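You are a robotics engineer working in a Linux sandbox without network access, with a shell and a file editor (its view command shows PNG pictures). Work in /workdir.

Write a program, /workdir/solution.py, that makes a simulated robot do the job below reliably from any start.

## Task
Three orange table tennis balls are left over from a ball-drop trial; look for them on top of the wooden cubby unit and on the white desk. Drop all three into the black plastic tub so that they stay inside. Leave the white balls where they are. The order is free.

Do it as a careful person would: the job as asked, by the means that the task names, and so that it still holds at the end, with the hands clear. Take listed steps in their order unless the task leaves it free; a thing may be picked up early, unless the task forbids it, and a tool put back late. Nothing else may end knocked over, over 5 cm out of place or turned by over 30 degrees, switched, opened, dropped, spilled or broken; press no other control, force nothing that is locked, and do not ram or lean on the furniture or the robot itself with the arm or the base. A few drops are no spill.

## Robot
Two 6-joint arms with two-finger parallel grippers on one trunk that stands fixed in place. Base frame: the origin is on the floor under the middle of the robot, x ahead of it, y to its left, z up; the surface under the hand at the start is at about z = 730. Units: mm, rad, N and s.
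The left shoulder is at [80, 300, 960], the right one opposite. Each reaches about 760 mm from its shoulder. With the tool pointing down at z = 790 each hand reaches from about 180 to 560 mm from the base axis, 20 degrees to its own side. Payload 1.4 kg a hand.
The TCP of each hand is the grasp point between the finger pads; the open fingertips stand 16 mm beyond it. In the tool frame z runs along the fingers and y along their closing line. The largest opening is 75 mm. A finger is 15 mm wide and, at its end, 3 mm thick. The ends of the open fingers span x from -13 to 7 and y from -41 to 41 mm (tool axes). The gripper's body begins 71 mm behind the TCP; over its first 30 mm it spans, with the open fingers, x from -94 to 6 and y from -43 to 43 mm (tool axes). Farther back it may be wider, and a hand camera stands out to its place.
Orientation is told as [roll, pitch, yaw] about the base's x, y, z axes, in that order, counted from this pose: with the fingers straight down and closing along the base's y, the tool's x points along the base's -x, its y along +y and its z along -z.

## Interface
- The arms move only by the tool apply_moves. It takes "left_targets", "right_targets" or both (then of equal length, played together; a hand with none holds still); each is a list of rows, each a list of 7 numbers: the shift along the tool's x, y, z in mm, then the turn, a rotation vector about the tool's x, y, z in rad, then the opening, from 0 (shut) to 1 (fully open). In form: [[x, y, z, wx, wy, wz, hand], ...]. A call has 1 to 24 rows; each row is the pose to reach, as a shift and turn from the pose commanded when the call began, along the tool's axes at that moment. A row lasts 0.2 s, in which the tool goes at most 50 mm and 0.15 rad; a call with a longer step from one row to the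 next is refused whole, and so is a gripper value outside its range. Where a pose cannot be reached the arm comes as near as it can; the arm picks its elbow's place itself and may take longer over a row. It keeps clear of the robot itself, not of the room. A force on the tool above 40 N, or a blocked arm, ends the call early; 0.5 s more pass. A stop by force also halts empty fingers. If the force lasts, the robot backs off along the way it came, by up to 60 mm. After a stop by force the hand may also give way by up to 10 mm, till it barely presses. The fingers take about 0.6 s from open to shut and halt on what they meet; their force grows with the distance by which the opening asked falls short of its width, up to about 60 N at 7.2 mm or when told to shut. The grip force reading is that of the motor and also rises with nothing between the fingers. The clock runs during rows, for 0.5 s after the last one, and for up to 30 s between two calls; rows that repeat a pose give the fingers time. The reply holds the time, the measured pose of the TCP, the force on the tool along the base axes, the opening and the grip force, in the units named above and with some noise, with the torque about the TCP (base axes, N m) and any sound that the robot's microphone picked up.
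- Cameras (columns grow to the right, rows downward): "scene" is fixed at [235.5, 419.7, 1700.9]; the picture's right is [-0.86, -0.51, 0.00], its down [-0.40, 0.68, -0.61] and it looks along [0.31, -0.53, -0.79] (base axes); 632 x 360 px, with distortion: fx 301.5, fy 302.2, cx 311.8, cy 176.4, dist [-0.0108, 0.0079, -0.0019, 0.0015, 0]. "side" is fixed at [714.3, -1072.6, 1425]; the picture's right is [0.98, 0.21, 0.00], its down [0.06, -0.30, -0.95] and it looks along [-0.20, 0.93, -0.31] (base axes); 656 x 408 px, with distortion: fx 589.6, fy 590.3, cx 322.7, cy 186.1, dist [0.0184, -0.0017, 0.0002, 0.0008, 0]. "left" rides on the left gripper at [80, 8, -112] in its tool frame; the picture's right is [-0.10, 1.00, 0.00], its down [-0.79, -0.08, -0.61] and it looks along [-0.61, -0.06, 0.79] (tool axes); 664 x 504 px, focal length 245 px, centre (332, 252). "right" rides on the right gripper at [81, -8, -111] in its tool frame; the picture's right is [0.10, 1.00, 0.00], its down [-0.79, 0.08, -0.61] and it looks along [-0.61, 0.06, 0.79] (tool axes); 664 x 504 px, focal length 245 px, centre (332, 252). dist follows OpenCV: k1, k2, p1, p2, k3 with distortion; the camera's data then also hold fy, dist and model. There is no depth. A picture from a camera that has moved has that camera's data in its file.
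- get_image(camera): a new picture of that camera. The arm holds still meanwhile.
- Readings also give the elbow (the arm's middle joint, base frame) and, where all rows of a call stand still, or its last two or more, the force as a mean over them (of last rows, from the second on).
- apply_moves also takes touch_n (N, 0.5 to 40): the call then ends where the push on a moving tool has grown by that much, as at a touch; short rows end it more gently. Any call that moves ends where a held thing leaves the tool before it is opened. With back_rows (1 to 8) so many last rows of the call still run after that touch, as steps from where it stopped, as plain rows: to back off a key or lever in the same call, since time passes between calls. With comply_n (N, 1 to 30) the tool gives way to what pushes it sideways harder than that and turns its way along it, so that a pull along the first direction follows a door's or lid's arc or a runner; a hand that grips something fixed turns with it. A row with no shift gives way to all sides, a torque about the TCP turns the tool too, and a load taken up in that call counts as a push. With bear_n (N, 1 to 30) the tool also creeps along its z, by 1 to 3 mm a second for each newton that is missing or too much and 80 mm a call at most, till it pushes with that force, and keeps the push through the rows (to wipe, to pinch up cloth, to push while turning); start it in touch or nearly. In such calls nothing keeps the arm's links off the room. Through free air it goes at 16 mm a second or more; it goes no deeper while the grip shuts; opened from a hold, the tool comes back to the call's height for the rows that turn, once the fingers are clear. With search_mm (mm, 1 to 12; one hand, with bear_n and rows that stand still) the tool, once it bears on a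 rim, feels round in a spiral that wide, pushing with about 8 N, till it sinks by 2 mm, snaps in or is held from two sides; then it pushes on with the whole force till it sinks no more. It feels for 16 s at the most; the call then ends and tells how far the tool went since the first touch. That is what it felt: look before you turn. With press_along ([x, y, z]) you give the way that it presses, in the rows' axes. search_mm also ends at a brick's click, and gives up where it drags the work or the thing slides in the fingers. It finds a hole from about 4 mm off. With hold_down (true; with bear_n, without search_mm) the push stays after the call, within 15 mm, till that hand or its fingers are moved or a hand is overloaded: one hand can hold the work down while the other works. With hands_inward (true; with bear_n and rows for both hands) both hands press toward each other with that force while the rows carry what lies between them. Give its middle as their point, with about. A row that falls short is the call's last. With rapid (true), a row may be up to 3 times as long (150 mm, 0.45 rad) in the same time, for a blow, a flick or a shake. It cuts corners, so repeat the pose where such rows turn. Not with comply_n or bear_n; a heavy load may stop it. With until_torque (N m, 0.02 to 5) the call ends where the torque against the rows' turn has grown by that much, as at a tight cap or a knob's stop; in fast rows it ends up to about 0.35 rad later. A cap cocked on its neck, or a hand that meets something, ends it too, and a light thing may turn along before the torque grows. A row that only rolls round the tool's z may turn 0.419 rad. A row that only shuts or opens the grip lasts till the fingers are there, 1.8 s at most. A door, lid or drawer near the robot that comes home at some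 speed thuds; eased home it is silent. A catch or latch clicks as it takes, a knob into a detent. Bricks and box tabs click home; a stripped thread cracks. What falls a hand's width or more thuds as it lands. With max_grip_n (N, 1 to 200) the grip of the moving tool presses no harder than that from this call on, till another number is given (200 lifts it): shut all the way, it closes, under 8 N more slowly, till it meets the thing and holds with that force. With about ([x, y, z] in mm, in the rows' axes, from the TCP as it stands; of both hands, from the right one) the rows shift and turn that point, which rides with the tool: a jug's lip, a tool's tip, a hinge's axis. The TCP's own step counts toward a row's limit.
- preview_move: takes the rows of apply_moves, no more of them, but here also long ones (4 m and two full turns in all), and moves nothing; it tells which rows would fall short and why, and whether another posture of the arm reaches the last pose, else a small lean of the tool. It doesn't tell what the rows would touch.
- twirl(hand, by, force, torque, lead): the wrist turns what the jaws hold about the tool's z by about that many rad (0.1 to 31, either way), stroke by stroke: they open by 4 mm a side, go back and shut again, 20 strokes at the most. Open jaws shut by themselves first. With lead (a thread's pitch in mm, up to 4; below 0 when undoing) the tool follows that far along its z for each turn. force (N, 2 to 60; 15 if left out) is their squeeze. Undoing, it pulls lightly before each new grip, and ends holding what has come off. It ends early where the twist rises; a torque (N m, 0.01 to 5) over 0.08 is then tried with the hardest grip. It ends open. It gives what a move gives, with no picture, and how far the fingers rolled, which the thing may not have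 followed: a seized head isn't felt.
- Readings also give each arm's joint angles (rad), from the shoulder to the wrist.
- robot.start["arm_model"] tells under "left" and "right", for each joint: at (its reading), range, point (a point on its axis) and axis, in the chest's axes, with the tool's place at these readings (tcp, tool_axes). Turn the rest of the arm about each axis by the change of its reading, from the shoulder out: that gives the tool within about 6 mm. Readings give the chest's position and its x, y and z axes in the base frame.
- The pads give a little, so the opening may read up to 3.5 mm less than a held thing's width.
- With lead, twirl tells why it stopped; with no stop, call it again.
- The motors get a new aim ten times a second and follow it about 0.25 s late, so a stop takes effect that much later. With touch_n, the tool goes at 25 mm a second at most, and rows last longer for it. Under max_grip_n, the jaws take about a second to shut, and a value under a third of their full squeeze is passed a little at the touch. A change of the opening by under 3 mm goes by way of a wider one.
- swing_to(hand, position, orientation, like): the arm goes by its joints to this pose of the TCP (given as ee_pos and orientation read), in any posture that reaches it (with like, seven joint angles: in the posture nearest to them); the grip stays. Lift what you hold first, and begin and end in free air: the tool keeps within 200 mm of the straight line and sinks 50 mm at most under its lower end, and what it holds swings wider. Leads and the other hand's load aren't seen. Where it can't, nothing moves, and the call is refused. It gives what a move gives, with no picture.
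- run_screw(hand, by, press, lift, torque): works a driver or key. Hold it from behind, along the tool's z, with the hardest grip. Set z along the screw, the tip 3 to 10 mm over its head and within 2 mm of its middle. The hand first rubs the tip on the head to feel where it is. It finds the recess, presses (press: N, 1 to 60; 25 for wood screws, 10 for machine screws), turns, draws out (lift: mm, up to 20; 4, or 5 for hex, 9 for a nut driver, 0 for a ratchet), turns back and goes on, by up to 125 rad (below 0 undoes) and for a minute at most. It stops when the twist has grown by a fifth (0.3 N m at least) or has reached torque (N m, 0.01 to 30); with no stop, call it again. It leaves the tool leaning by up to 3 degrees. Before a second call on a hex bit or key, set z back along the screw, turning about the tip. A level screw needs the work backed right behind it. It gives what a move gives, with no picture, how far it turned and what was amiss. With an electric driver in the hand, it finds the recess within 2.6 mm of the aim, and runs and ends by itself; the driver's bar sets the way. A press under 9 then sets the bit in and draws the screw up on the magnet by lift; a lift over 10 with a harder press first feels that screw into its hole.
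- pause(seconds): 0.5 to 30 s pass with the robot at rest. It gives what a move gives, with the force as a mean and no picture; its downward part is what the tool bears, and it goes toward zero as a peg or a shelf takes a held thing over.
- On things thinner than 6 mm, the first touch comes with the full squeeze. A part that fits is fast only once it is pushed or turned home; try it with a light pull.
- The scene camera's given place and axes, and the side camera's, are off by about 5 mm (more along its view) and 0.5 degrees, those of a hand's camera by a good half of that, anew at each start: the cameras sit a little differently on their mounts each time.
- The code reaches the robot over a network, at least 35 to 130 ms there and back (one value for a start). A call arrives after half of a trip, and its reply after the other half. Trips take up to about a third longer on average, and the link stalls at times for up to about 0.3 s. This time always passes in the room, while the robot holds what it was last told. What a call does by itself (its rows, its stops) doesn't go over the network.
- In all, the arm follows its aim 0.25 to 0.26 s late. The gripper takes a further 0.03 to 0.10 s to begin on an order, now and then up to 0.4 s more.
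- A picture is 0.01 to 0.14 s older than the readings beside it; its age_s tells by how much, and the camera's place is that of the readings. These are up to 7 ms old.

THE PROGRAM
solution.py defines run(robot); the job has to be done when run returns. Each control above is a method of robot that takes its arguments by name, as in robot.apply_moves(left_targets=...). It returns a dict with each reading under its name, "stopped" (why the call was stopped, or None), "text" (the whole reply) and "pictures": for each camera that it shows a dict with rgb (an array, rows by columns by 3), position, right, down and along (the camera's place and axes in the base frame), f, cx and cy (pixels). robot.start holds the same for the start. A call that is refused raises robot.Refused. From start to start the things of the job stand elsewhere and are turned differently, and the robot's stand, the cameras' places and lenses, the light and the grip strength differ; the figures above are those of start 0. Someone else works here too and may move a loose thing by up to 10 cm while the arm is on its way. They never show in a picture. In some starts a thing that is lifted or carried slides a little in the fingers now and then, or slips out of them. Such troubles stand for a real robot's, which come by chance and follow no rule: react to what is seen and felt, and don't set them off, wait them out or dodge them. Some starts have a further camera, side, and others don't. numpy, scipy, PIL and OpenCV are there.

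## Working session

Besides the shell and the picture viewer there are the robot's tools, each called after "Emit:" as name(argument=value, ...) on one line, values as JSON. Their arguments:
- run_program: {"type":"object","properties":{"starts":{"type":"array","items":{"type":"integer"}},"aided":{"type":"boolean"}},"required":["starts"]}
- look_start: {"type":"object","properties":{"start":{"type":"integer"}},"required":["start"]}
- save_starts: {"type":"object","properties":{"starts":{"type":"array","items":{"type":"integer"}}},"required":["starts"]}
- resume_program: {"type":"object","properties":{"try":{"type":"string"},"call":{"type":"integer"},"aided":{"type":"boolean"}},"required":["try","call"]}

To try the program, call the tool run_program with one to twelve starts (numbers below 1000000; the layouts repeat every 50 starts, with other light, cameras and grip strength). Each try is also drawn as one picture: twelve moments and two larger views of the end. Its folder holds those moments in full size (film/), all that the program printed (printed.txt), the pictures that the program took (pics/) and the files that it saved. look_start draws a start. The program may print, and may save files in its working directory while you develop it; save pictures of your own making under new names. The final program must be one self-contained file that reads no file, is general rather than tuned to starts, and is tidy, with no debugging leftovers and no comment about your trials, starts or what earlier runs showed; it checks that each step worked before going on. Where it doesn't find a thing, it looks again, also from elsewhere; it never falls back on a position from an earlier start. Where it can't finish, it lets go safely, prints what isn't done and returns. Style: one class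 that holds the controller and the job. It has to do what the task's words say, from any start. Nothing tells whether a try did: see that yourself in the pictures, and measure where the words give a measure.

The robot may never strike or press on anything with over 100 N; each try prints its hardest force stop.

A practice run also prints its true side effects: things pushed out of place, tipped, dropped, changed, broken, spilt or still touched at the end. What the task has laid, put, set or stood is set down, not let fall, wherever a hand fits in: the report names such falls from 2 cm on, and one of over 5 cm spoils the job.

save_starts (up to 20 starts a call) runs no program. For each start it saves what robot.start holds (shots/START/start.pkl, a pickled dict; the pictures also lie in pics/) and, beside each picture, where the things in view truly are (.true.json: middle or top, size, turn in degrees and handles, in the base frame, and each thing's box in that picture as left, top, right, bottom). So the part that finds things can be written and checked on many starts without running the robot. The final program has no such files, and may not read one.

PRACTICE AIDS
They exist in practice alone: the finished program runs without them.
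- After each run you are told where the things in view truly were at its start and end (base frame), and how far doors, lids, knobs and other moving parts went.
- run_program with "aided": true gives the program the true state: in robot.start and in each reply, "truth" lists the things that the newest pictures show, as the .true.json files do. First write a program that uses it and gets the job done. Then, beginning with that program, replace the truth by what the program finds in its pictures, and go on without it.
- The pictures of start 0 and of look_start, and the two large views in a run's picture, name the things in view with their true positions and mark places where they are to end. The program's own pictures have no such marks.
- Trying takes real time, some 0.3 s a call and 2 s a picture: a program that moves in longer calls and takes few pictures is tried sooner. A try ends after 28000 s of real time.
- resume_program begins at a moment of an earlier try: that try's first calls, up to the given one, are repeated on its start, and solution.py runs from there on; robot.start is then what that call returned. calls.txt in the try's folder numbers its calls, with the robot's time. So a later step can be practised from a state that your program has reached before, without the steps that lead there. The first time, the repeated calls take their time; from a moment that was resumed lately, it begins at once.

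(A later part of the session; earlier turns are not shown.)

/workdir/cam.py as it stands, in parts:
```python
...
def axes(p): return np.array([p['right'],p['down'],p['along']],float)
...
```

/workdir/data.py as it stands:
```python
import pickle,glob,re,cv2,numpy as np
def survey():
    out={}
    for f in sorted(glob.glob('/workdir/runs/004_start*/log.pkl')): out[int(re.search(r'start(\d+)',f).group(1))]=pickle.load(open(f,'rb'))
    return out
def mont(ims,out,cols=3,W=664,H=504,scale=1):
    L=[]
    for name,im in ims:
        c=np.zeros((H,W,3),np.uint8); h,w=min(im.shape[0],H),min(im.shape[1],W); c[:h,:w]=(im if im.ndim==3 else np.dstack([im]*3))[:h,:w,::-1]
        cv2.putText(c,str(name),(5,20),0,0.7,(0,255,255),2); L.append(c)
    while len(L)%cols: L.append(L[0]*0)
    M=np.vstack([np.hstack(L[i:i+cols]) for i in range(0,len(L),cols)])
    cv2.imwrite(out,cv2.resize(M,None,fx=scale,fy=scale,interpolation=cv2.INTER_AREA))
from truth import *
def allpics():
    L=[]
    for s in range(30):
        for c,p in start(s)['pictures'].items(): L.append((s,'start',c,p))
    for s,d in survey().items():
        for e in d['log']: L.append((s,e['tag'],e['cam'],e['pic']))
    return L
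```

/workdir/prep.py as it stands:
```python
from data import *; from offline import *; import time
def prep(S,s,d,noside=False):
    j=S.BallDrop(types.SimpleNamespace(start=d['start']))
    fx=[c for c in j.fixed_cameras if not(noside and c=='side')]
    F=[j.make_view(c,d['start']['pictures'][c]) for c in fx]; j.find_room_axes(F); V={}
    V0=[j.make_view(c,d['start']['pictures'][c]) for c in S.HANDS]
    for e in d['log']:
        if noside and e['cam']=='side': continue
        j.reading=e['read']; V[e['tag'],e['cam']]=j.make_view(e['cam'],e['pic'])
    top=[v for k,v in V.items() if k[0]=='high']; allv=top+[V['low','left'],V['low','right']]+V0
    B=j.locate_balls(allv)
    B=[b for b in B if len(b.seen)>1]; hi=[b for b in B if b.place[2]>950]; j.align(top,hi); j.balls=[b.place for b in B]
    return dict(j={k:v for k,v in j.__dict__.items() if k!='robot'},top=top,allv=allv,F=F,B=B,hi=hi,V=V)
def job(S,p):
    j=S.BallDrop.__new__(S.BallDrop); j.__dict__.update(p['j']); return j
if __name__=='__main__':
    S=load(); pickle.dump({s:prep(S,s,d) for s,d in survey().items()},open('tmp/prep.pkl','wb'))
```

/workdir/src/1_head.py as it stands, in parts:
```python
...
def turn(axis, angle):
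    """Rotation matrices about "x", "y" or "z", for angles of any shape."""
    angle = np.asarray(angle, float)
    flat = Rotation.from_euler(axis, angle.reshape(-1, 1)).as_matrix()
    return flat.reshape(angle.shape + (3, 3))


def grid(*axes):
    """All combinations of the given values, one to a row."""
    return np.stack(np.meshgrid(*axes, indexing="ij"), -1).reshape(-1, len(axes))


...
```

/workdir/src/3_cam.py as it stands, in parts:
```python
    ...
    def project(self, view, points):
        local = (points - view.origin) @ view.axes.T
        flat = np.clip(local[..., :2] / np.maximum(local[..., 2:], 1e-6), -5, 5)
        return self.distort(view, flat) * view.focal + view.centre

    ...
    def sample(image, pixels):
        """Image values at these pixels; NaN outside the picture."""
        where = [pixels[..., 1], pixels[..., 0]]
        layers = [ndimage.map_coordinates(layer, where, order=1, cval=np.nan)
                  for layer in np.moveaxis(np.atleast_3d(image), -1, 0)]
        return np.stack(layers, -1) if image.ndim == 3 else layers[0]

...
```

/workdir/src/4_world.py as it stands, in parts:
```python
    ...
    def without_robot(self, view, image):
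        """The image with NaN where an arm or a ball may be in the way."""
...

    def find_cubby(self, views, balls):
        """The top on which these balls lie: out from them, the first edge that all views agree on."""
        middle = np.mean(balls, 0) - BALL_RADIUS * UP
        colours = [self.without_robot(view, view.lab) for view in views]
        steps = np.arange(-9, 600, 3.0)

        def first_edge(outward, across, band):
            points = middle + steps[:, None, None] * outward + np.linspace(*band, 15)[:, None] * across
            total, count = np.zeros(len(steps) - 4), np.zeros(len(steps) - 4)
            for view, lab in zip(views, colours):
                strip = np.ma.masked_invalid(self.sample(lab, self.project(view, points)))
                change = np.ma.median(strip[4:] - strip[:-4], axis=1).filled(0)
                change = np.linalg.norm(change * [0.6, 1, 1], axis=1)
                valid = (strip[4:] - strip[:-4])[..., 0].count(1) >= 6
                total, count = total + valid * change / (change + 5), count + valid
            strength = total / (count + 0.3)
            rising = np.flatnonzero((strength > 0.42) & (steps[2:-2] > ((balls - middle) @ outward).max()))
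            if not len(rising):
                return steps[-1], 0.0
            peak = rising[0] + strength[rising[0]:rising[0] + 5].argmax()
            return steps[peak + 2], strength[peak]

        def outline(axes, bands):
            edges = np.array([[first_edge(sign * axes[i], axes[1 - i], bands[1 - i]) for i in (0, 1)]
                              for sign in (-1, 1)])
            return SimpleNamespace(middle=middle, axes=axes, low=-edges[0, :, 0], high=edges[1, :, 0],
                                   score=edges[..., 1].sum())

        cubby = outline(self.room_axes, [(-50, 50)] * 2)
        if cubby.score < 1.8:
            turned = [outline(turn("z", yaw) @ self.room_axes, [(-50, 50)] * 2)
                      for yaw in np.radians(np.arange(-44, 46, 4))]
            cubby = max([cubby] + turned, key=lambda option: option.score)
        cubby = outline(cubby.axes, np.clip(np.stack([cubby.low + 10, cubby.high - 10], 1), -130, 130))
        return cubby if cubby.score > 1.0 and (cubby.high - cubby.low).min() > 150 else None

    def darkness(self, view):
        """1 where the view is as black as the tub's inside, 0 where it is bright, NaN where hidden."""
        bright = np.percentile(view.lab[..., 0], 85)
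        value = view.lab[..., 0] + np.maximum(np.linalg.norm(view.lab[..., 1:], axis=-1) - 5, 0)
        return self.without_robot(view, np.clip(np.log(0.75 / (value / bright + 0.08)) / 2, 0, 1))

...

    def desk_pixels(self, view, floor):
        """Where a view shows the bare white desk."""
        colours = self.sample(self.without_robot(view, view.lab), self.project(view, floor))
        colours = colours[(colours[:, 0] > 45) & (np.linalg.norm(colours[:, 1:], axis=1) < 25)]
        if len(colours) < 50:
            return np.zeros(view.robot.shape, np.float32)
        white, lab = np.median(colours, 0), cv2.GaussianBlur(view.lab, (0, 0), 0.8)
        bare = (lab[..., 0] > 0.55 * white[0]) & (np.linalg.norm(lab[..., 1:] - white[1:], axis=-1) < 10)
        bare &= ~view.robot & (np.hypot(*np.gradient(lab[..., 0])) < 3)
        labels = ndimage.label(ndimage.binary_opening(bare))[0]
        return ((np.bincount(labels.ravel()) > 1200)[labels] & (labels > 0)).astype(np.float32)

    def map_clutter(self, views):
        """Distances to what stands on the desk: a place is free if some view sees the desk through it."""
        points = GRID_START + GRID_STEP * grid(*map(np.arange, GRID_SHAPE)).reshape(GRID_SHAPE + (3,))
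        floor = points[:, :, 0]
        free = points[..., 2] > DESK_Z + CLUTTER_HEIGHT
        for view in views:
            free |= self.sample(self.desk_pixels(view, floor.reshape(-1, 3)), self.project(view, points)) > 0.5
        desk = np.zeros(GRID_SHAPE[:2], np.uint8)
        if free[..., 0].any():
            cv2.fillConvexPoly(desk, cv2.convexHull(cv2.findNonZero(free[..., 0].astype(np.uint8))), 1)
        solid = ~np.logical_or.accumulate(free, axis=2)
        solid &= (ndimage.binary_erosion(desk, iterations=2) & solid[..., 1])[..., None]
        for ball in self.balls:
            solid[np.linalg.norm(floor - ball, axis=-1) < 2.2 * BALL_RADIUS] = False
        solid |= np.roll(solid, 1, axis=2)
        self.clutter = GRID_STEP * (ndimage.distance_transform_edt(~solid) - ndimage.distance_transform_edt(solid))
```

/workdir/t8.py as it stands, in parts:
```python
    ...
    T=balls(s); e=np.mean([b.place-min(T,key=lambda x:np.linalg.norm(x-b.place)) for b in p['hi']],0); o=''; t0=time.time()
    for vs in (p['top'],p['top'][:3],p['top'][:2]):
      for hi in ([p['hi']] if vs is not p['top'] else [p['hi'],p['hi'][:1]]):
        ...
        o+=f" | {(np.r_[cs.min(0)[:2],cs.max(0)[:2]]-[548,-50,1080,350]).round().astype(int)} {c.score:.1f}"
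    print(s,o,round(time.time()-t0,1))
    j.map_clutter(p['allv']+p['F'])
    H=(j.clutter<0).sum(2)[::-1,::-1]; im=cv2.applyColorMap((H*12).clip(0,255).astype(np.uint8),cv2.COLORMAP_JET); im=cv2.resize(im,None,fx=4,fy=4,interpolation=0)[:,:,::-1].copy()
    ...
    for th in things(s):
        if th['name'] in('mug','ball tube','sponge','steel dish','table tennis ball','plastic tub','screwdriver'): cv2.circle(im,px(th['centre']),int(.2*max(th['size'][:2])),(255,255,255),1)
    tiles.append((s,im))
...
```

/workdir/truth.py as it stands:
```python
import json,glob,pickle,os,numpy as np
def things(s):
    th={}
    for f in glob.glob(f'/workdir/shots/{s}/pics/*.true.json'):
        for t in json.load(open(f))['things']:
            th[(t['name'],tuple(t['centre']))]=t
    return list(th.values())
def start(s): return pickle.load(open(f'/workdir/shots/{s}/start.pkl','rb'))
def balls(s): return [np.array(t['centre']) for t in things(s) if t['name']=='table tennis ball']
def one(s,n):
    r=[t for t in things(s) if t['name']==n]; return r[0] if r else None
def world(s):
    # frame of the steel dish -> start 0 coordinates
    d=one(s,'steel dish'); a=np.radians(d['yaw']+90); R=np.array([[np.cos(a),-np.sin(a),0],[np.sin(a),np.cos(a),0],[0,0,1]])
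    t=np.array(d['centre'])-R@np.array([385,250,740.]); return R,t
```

View /workdir/tmp/a.png

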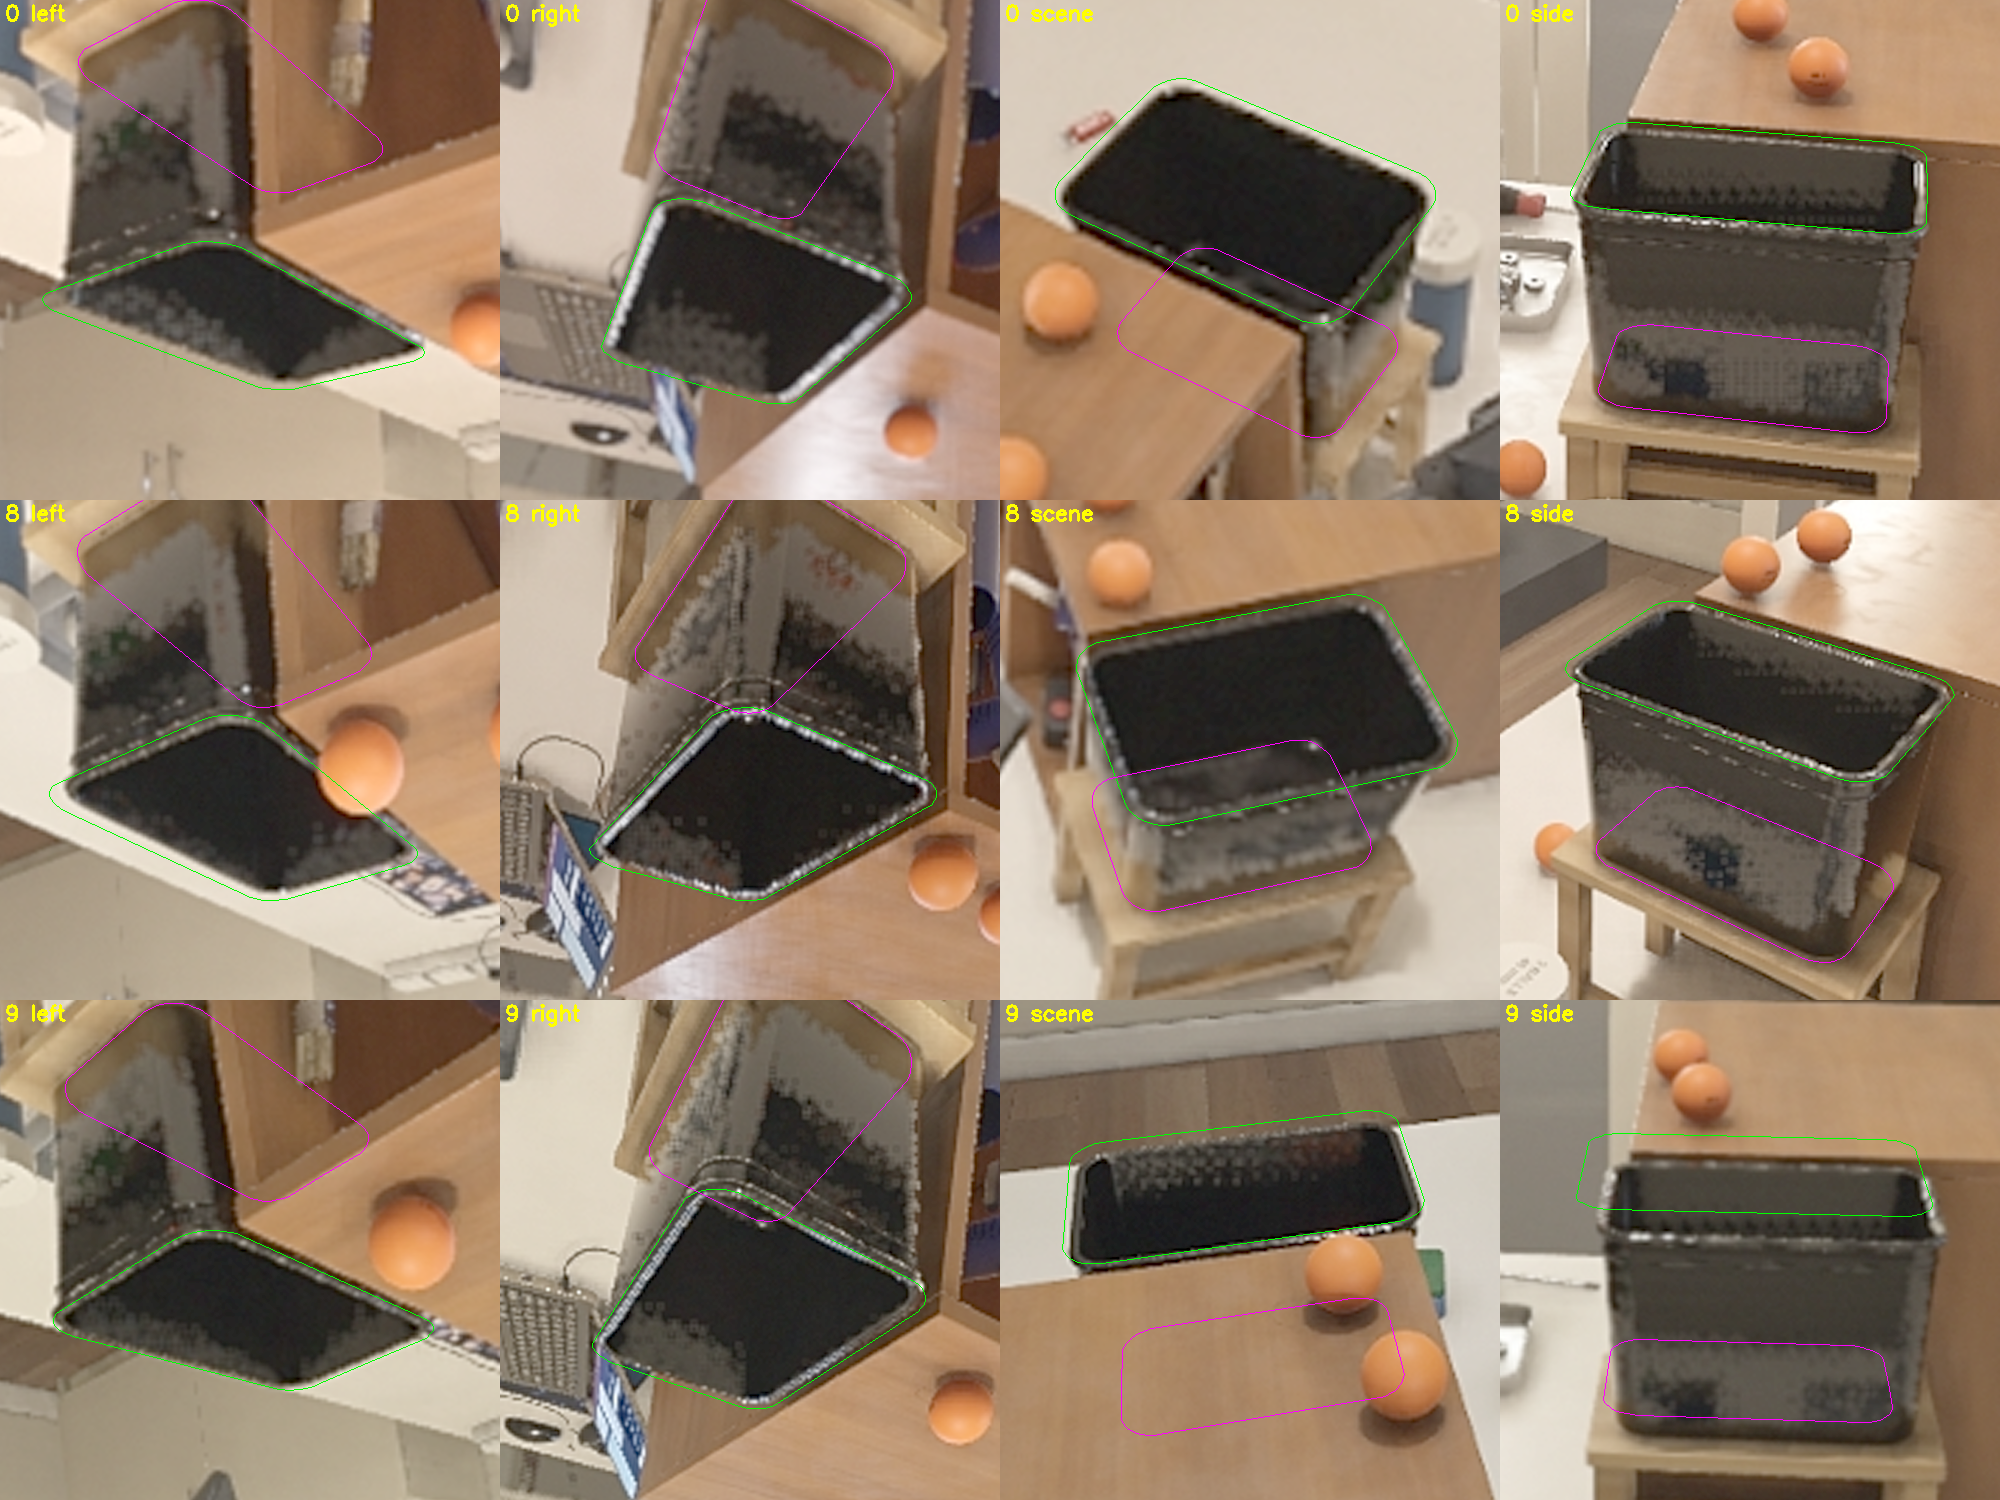

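```bash
cd /workdir && python - <<'EOF'
s=open('src/4_world.py').read()
a=s.index('    def find_cubby'); b=s.index('    def darkness')
new='''    def find_cubby(self, views, balls):
        """The top on which these balls lie: out from them, the first edges that all views agree on."""
        colours = [self.without_robot(view, view.lab) for view in views]
        steps = np.arange(-9, 660, 3.0)

        def first_edge(middle, outward, across, band):
            points = middle + steps[:, None, None] * outward + np.linspace(*band, 15)[:, None] * across
            total, count = np.zeros(len(steps) - 4), np.zeros(len(steps) - 4)
            for view, lab in zip(views, colours):
                strip = np.ma.masked_invalid(self.sample(lab, self.project(view, points)))
                change = strip[4:] - strip[:-4]
                valid = change[..., 0].count(1) >= 6
                change = np.linalg.norm(np.ma.median(change, axis=1).filled(0) * [0.6, 1, 1], axis=1)
                total, count = total + valid * change / (change + 5), count + valid
            strength = total / (count + 0.3)
            rising = np.flatnonzero((strength > 0.42) & (steps[2:-2] > ((balls - middle) @ outward).max()))
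            if not len(rising):
                return steps[-1], 0.0
            peak = rising[0] + strength[rising[0]:rising[0] + 5].argmax()
            return steps[peak + 2], strength[peak]

        def outline(middle, axes, bands=((-50, 50), (-50, 50))):
            edges = np.array([[first_edge(middle, sign * axes[i], axes[1 - i], bands[1 - i]) for i in (0, 1)]
                              for sign in (-1, 1)])
            score = edges[..., 1].sum() * (edges[..., 0].sum(0).min() > 150)
            return SimpleNamespace(middle=middle, axes=axes, low=-edges[0, :, 0], high=edges[1, :, 0], score=score)

        middle = np.mean(balls, 0) - BALL_RADIUS * UP
        options = [outline(middle + seed @ self.room_axes, self.room_axes)
                   for seed in grid([-50, 0, 50], [-50, 0, 50], [0])]
        if max(option.score for option in options) < 1.8:
            options += [outline(middle, turn("z", yaw) @ self.room_axes) for yaw in np.radians(np.arange(-44, 46, 4))]
        cubby = max(options, key=lambda option: option.score)
        cubby = outline(cubby.middle, cubby.axes, np.clip(np.stack([cubby.low + 10, cubby.high - 10], 1), -130, 130))
        return cubby if cubby.score > 1.0 else None

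'''
open('src/4_world.py','w').write(s[:a]+new+s[b:])
EOF
sed -i "s/max(th\['size'\]\[:2\])/max(th.get('size',[40,40])[:2])/" t8.py; python t8.py
```

```text
0  | [-2 -8  2  2] 2.8 | [-3 -7  0  3] 2.9 | [-4 -5 -1  2] 2.8 | [-1 -5 -1  2] 2.6 1.0
1  | [ 0 -7  6  1] 2.7 | [ 2 -8  4  0] 2.7 | [ 0 -7  6  1] 2.7 | [ 2 -2 10  0] 2.6 1.0
17  | [-2 -6  3 -1] 2.8 | [ 0 -5  2  0] 2.8 | [-2 -6  3 -1] 2.7 | [-2 -4  3  1] 2.7 1.0
2  | [ 1 -4 -3 -4] 2.8 | [-1 -5 -5 -3] 2.8 | [ 1 -4 -3 -4] 2.8 | [ 1 -4 -3 -4] 2.7 1.0
20  | [-2 -6 -3 -2] 2.7 | [-2 -7 -6 -2] 2.6 | [-2 -6 -3 -2] 2.7 | [-1 -8 -5 -2] 2.5 1.0
25  | [ 0 -6  4 -1] 2.3 | [ -2  -5 -10  -3] 2.3 | [-3 -6  1 -1] 2.7 | [-2 -9  2 -1] 2.6 1.0
28  | [-2 -7  2  0] 2.7 | [ 0 -6  1  2] 2.6 | [-2 -5 -4 -1] 2.7 | [  1  -6 173   2] 2.1 1.0
3  | [ 0 -6 -4 -2] 2.8 | [ 1 -6 -6 -4] 2.8 | [ 0 -6 -4 -2] 2.7 | [ 0 -6  2 -2] 2.6 1.0
4  | [ 2 -6  1 -2] 2.8 | [ 4 -7  3  1] 2.9 | [ 2 -8  4  0] 2.8 | [ 2 -4  4  0] 2.7 1.0
5  | [-2 -4 -2 -5] 2.7 | [ 0 -6 -7 -7] 2.7 | [ 0 -4 -4 -5] 2.7 | [ 0 -7 -4 -5] 2.6 1.0
8  | [-2 -6 -6 -7] 2.8 | [-1 -7 -5 -8] 2.8 | [-2 -6 -6 -7] 2.8 | [-2 -6 -6 -7] 2.5 1.0
9  | [-3 -9 -2 -1] 2.4 | [-5 -6 -4 -2] 2.4 | [ 0 -8  4  0] 2.7 | [ 0 -8  4  0] 2.6 1.0
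```

View /workdir/tmp/a.png

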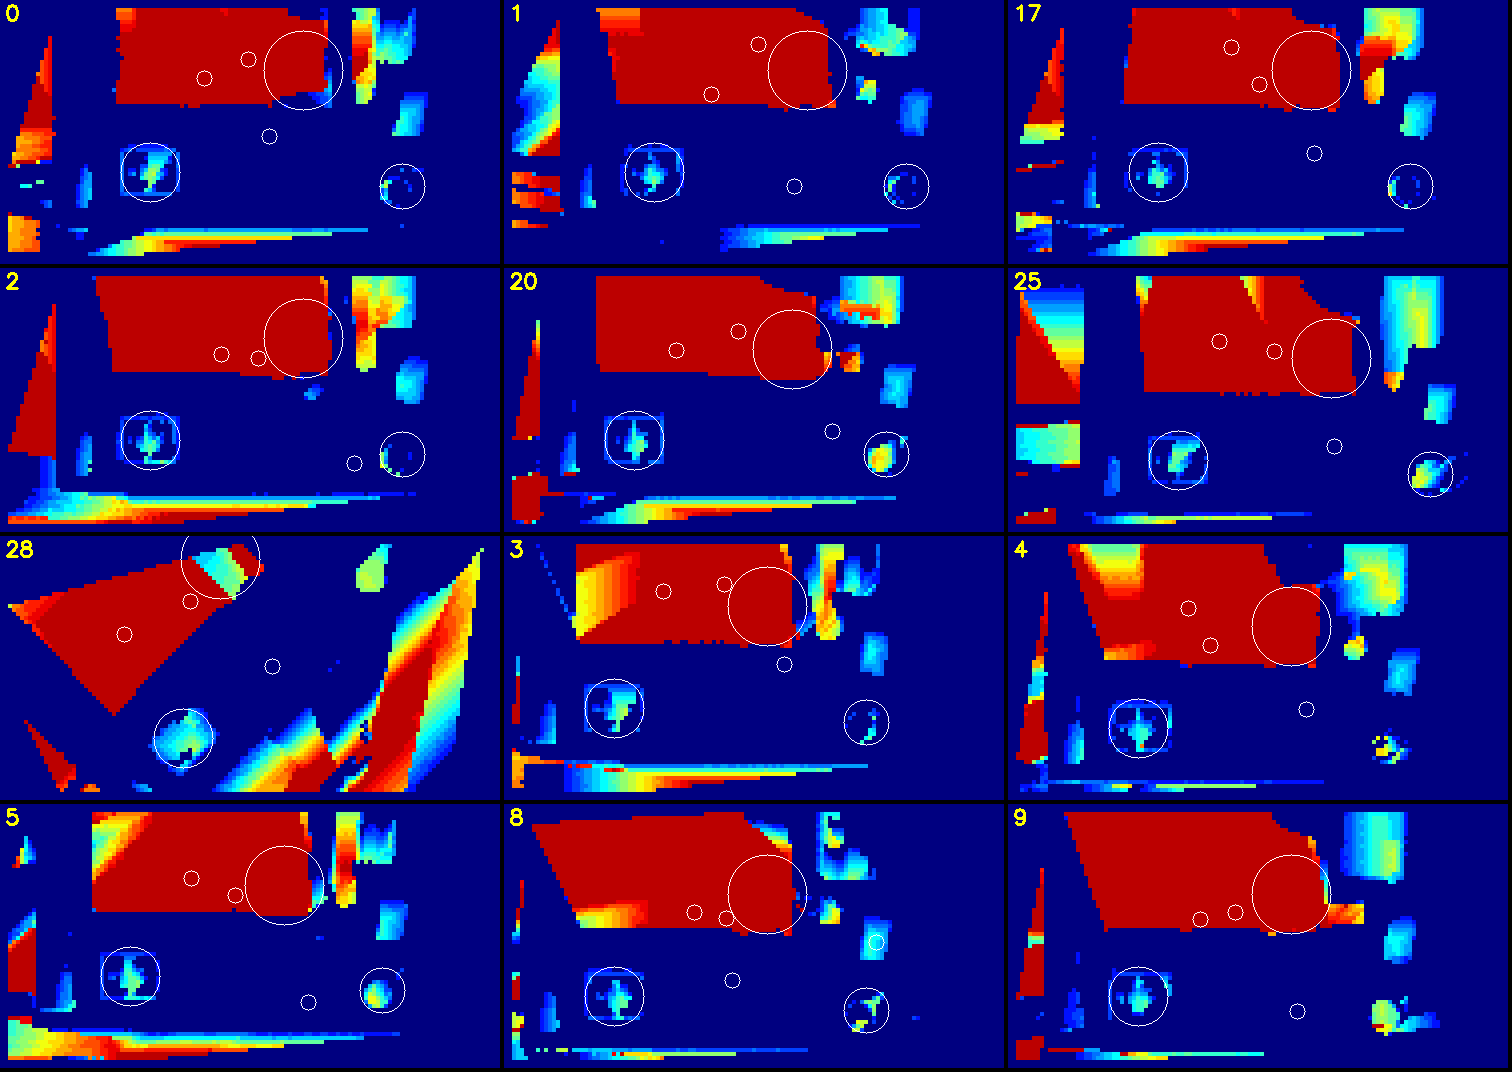

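```bash
cd /workdir && python - <<'EOF'
s=open('src/4_world.py').read()
a=s.index('    def desk_pixels')
new='''    def desk_pixels(self, view, floor):
        """Where a view shows the bare white desk."""
        colours = self.sample(self.without_robot(view, view.lab), self.project(view, floor))
        colours = colours[(colours[:, 0] > 45) & (np.linalg.norm(colours[:, 1:], axis=1) < 25)]
        if len(colours) < 50:
            return np.zeros(view.robot.shape, np.float32)
        white, lab = np.median(colours, 0), cv2.GaussianBlur(view.lab, (0, 0), 0.8)
        bare = (lab[..., 0] > 0.55 * white[0]) & (np.linalg.norm(lab[..., 1:] - white[1:], axis=-1) < 10)
        bare &= ~view.robot & (np.hypot(*np.gradient(lab[..., 0])) < 1.6)
        labels = ndimage.label(ndimage.binary_erosion(bare, iterations=3))[0]
        on_floor = self.sample(labels.astype(np.float32), np.rint(self.project(view, floor)))
        area = np.bincount(np.nan_to_num(on_floor).astype(int), minlength=labels.max() + 1) * GRID_STEP ** 2
        wide = (area[labels] > 150 ** 2) & (labels > 0)
        return ndimage.binary_dilation(wide, iterations=4).astype(np.float32)

    def map_clutter(self, views):
        """Distances to what stands on the desk: a place is free if some view sees the desk through it."""
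        points = GRID_START + GRID_STEP * grid(*map(np.arange, GRID_SHAPE)).reshape(GRID_SHAPE + (3,))
        floor = points[:, :, 0]
        votes = sum(self.sample(self.desk_pixels(view, floor.reshape(-1, 3)), self.project(view, points)) > 0.5
                    for view in views)
        desk = np.zeros(GRID_SHAPE[:2], np.uint8)
        labels, count = ndimage.label(ndimage.binary_opening(votes[..., 0] >= 2, iterations=2))
        if count:
            widest = labels == np.bincount(labels.ravel())[1:].argmax() + 1
            cv2.fillConvexPoly(desk, cv2.convexHull(cv2.findNonZero(widest.astype(np.uint8))), 1)
        solid = ~np.logical_or.accumulate((votes > 0) | (points[..., 2] > DESK_Z + CLUTTER_HEIGHT), axis=2)
        solid &= (ndimage.binary_erosion(desk, iterations=2) & solid[..., 1])[..., None]
        for ball in self.balls:
            solid[np.linalg.norm(floor - ball, axis=-1) < 2.2 * BALL_RADIUS] = False
        solid |= np.roll(solid, 1, axis=2)
        self.clutter = GRID_STEP * (ndimage.distance_transform_edt(~solid) - ndimage.distance_transform_edt(solid))
'''
open('src/4_world.py','w').write(s[:a]+new)
t=open('t8.py').read()
t=t.replace("for vs in (p['top'],p['top'][:3],p['top'][:2]):","for vs in ():").replace("j.map_clutter(p['allv']+p['F'])","j.map_clutter([v for v in p['allv']+p['F'] if len(sys.argv)<2 or v.camera!='side'])").replace("print(s,o,round(time.time()-t0,1))","pass")
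open('t9.py','w').write(t)
EOF
python t9.py 1 && echo ok
```

```text
ok
```

View /workdir/tmp/a.png

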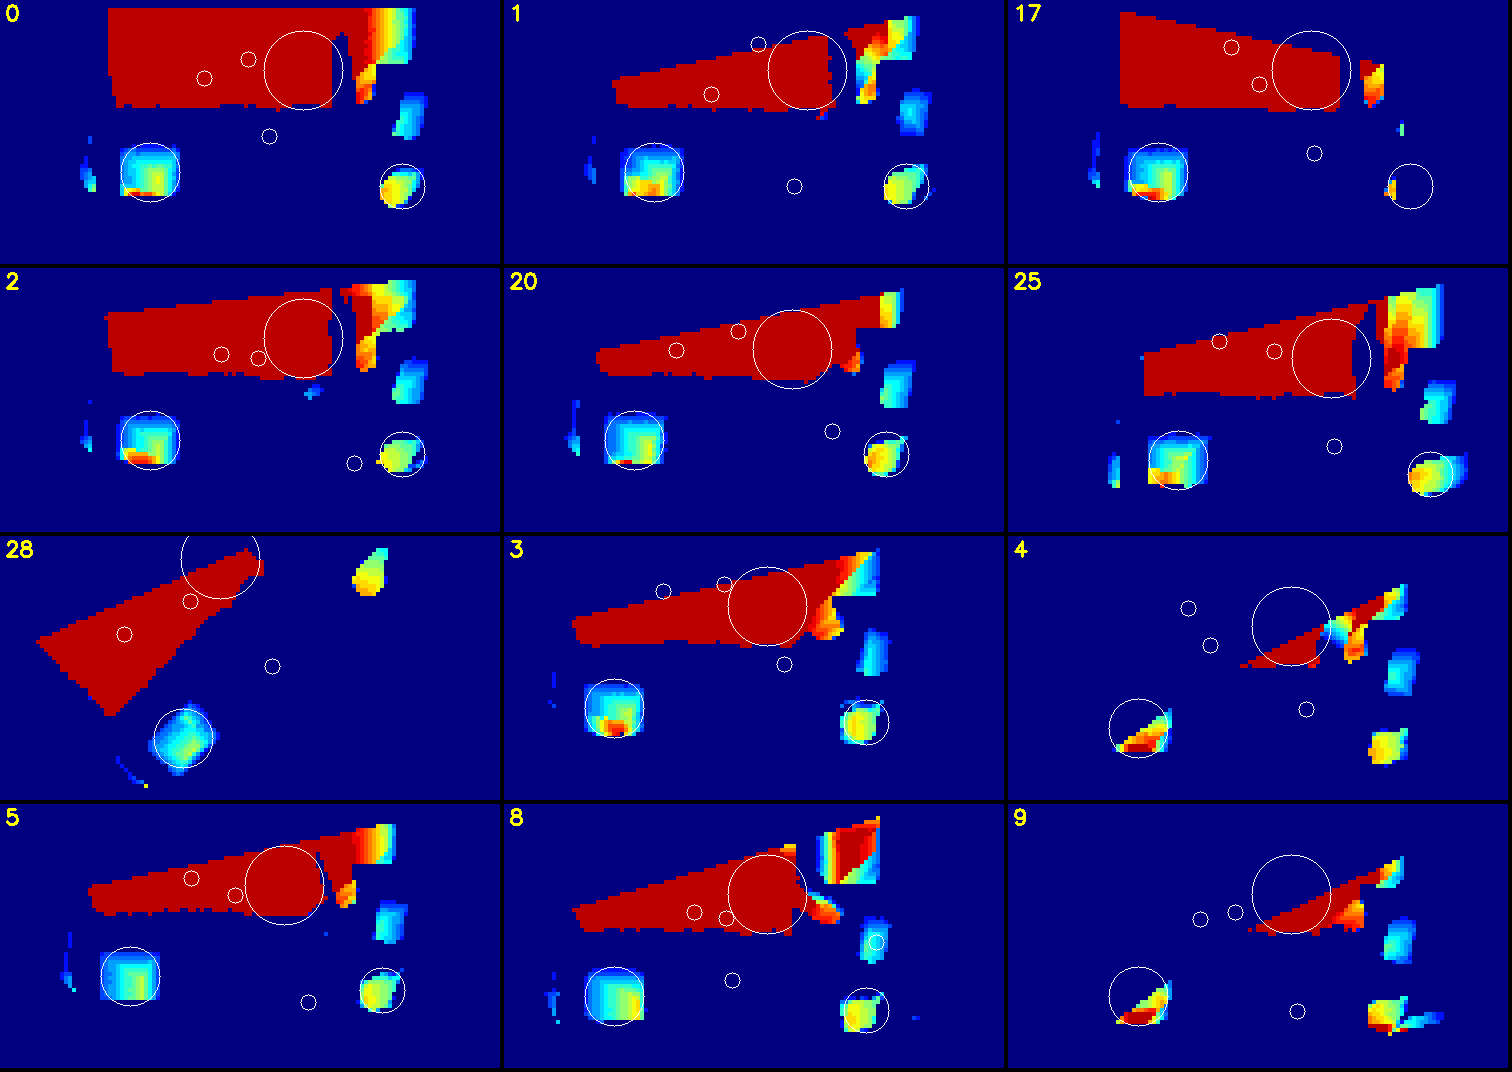

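```bash
cd /workdir && sed -i 's/ndimage.binary_opening(votes\[..., 0\] >= 2, iterations=2)/ndimage.binary_opening(votes[..., 0] > 0, iterations=2)/' src/4_world.py && python t9.py 1 && python - <<'EOF'
from data import *
a=cv2.imread('tmp/a.png'); d=survey()[2]
ims=[e['pic']['rgb'][:,:,::-1] for e in d['log'] if e['tag']=='low' and e['cam'] in('left','right')]
b=np.zeros((504,a.shape[1],3),np.uint8); b[:,:1328]=np.hstack(ims)
cv2.imwrite('tmp/a.png',cv2.resize(np.vstack([a,b]),None,fx=.8,fy=.8,interpolation=cv2.INTER_AREA))
EOF
```

```text
(no output)
```

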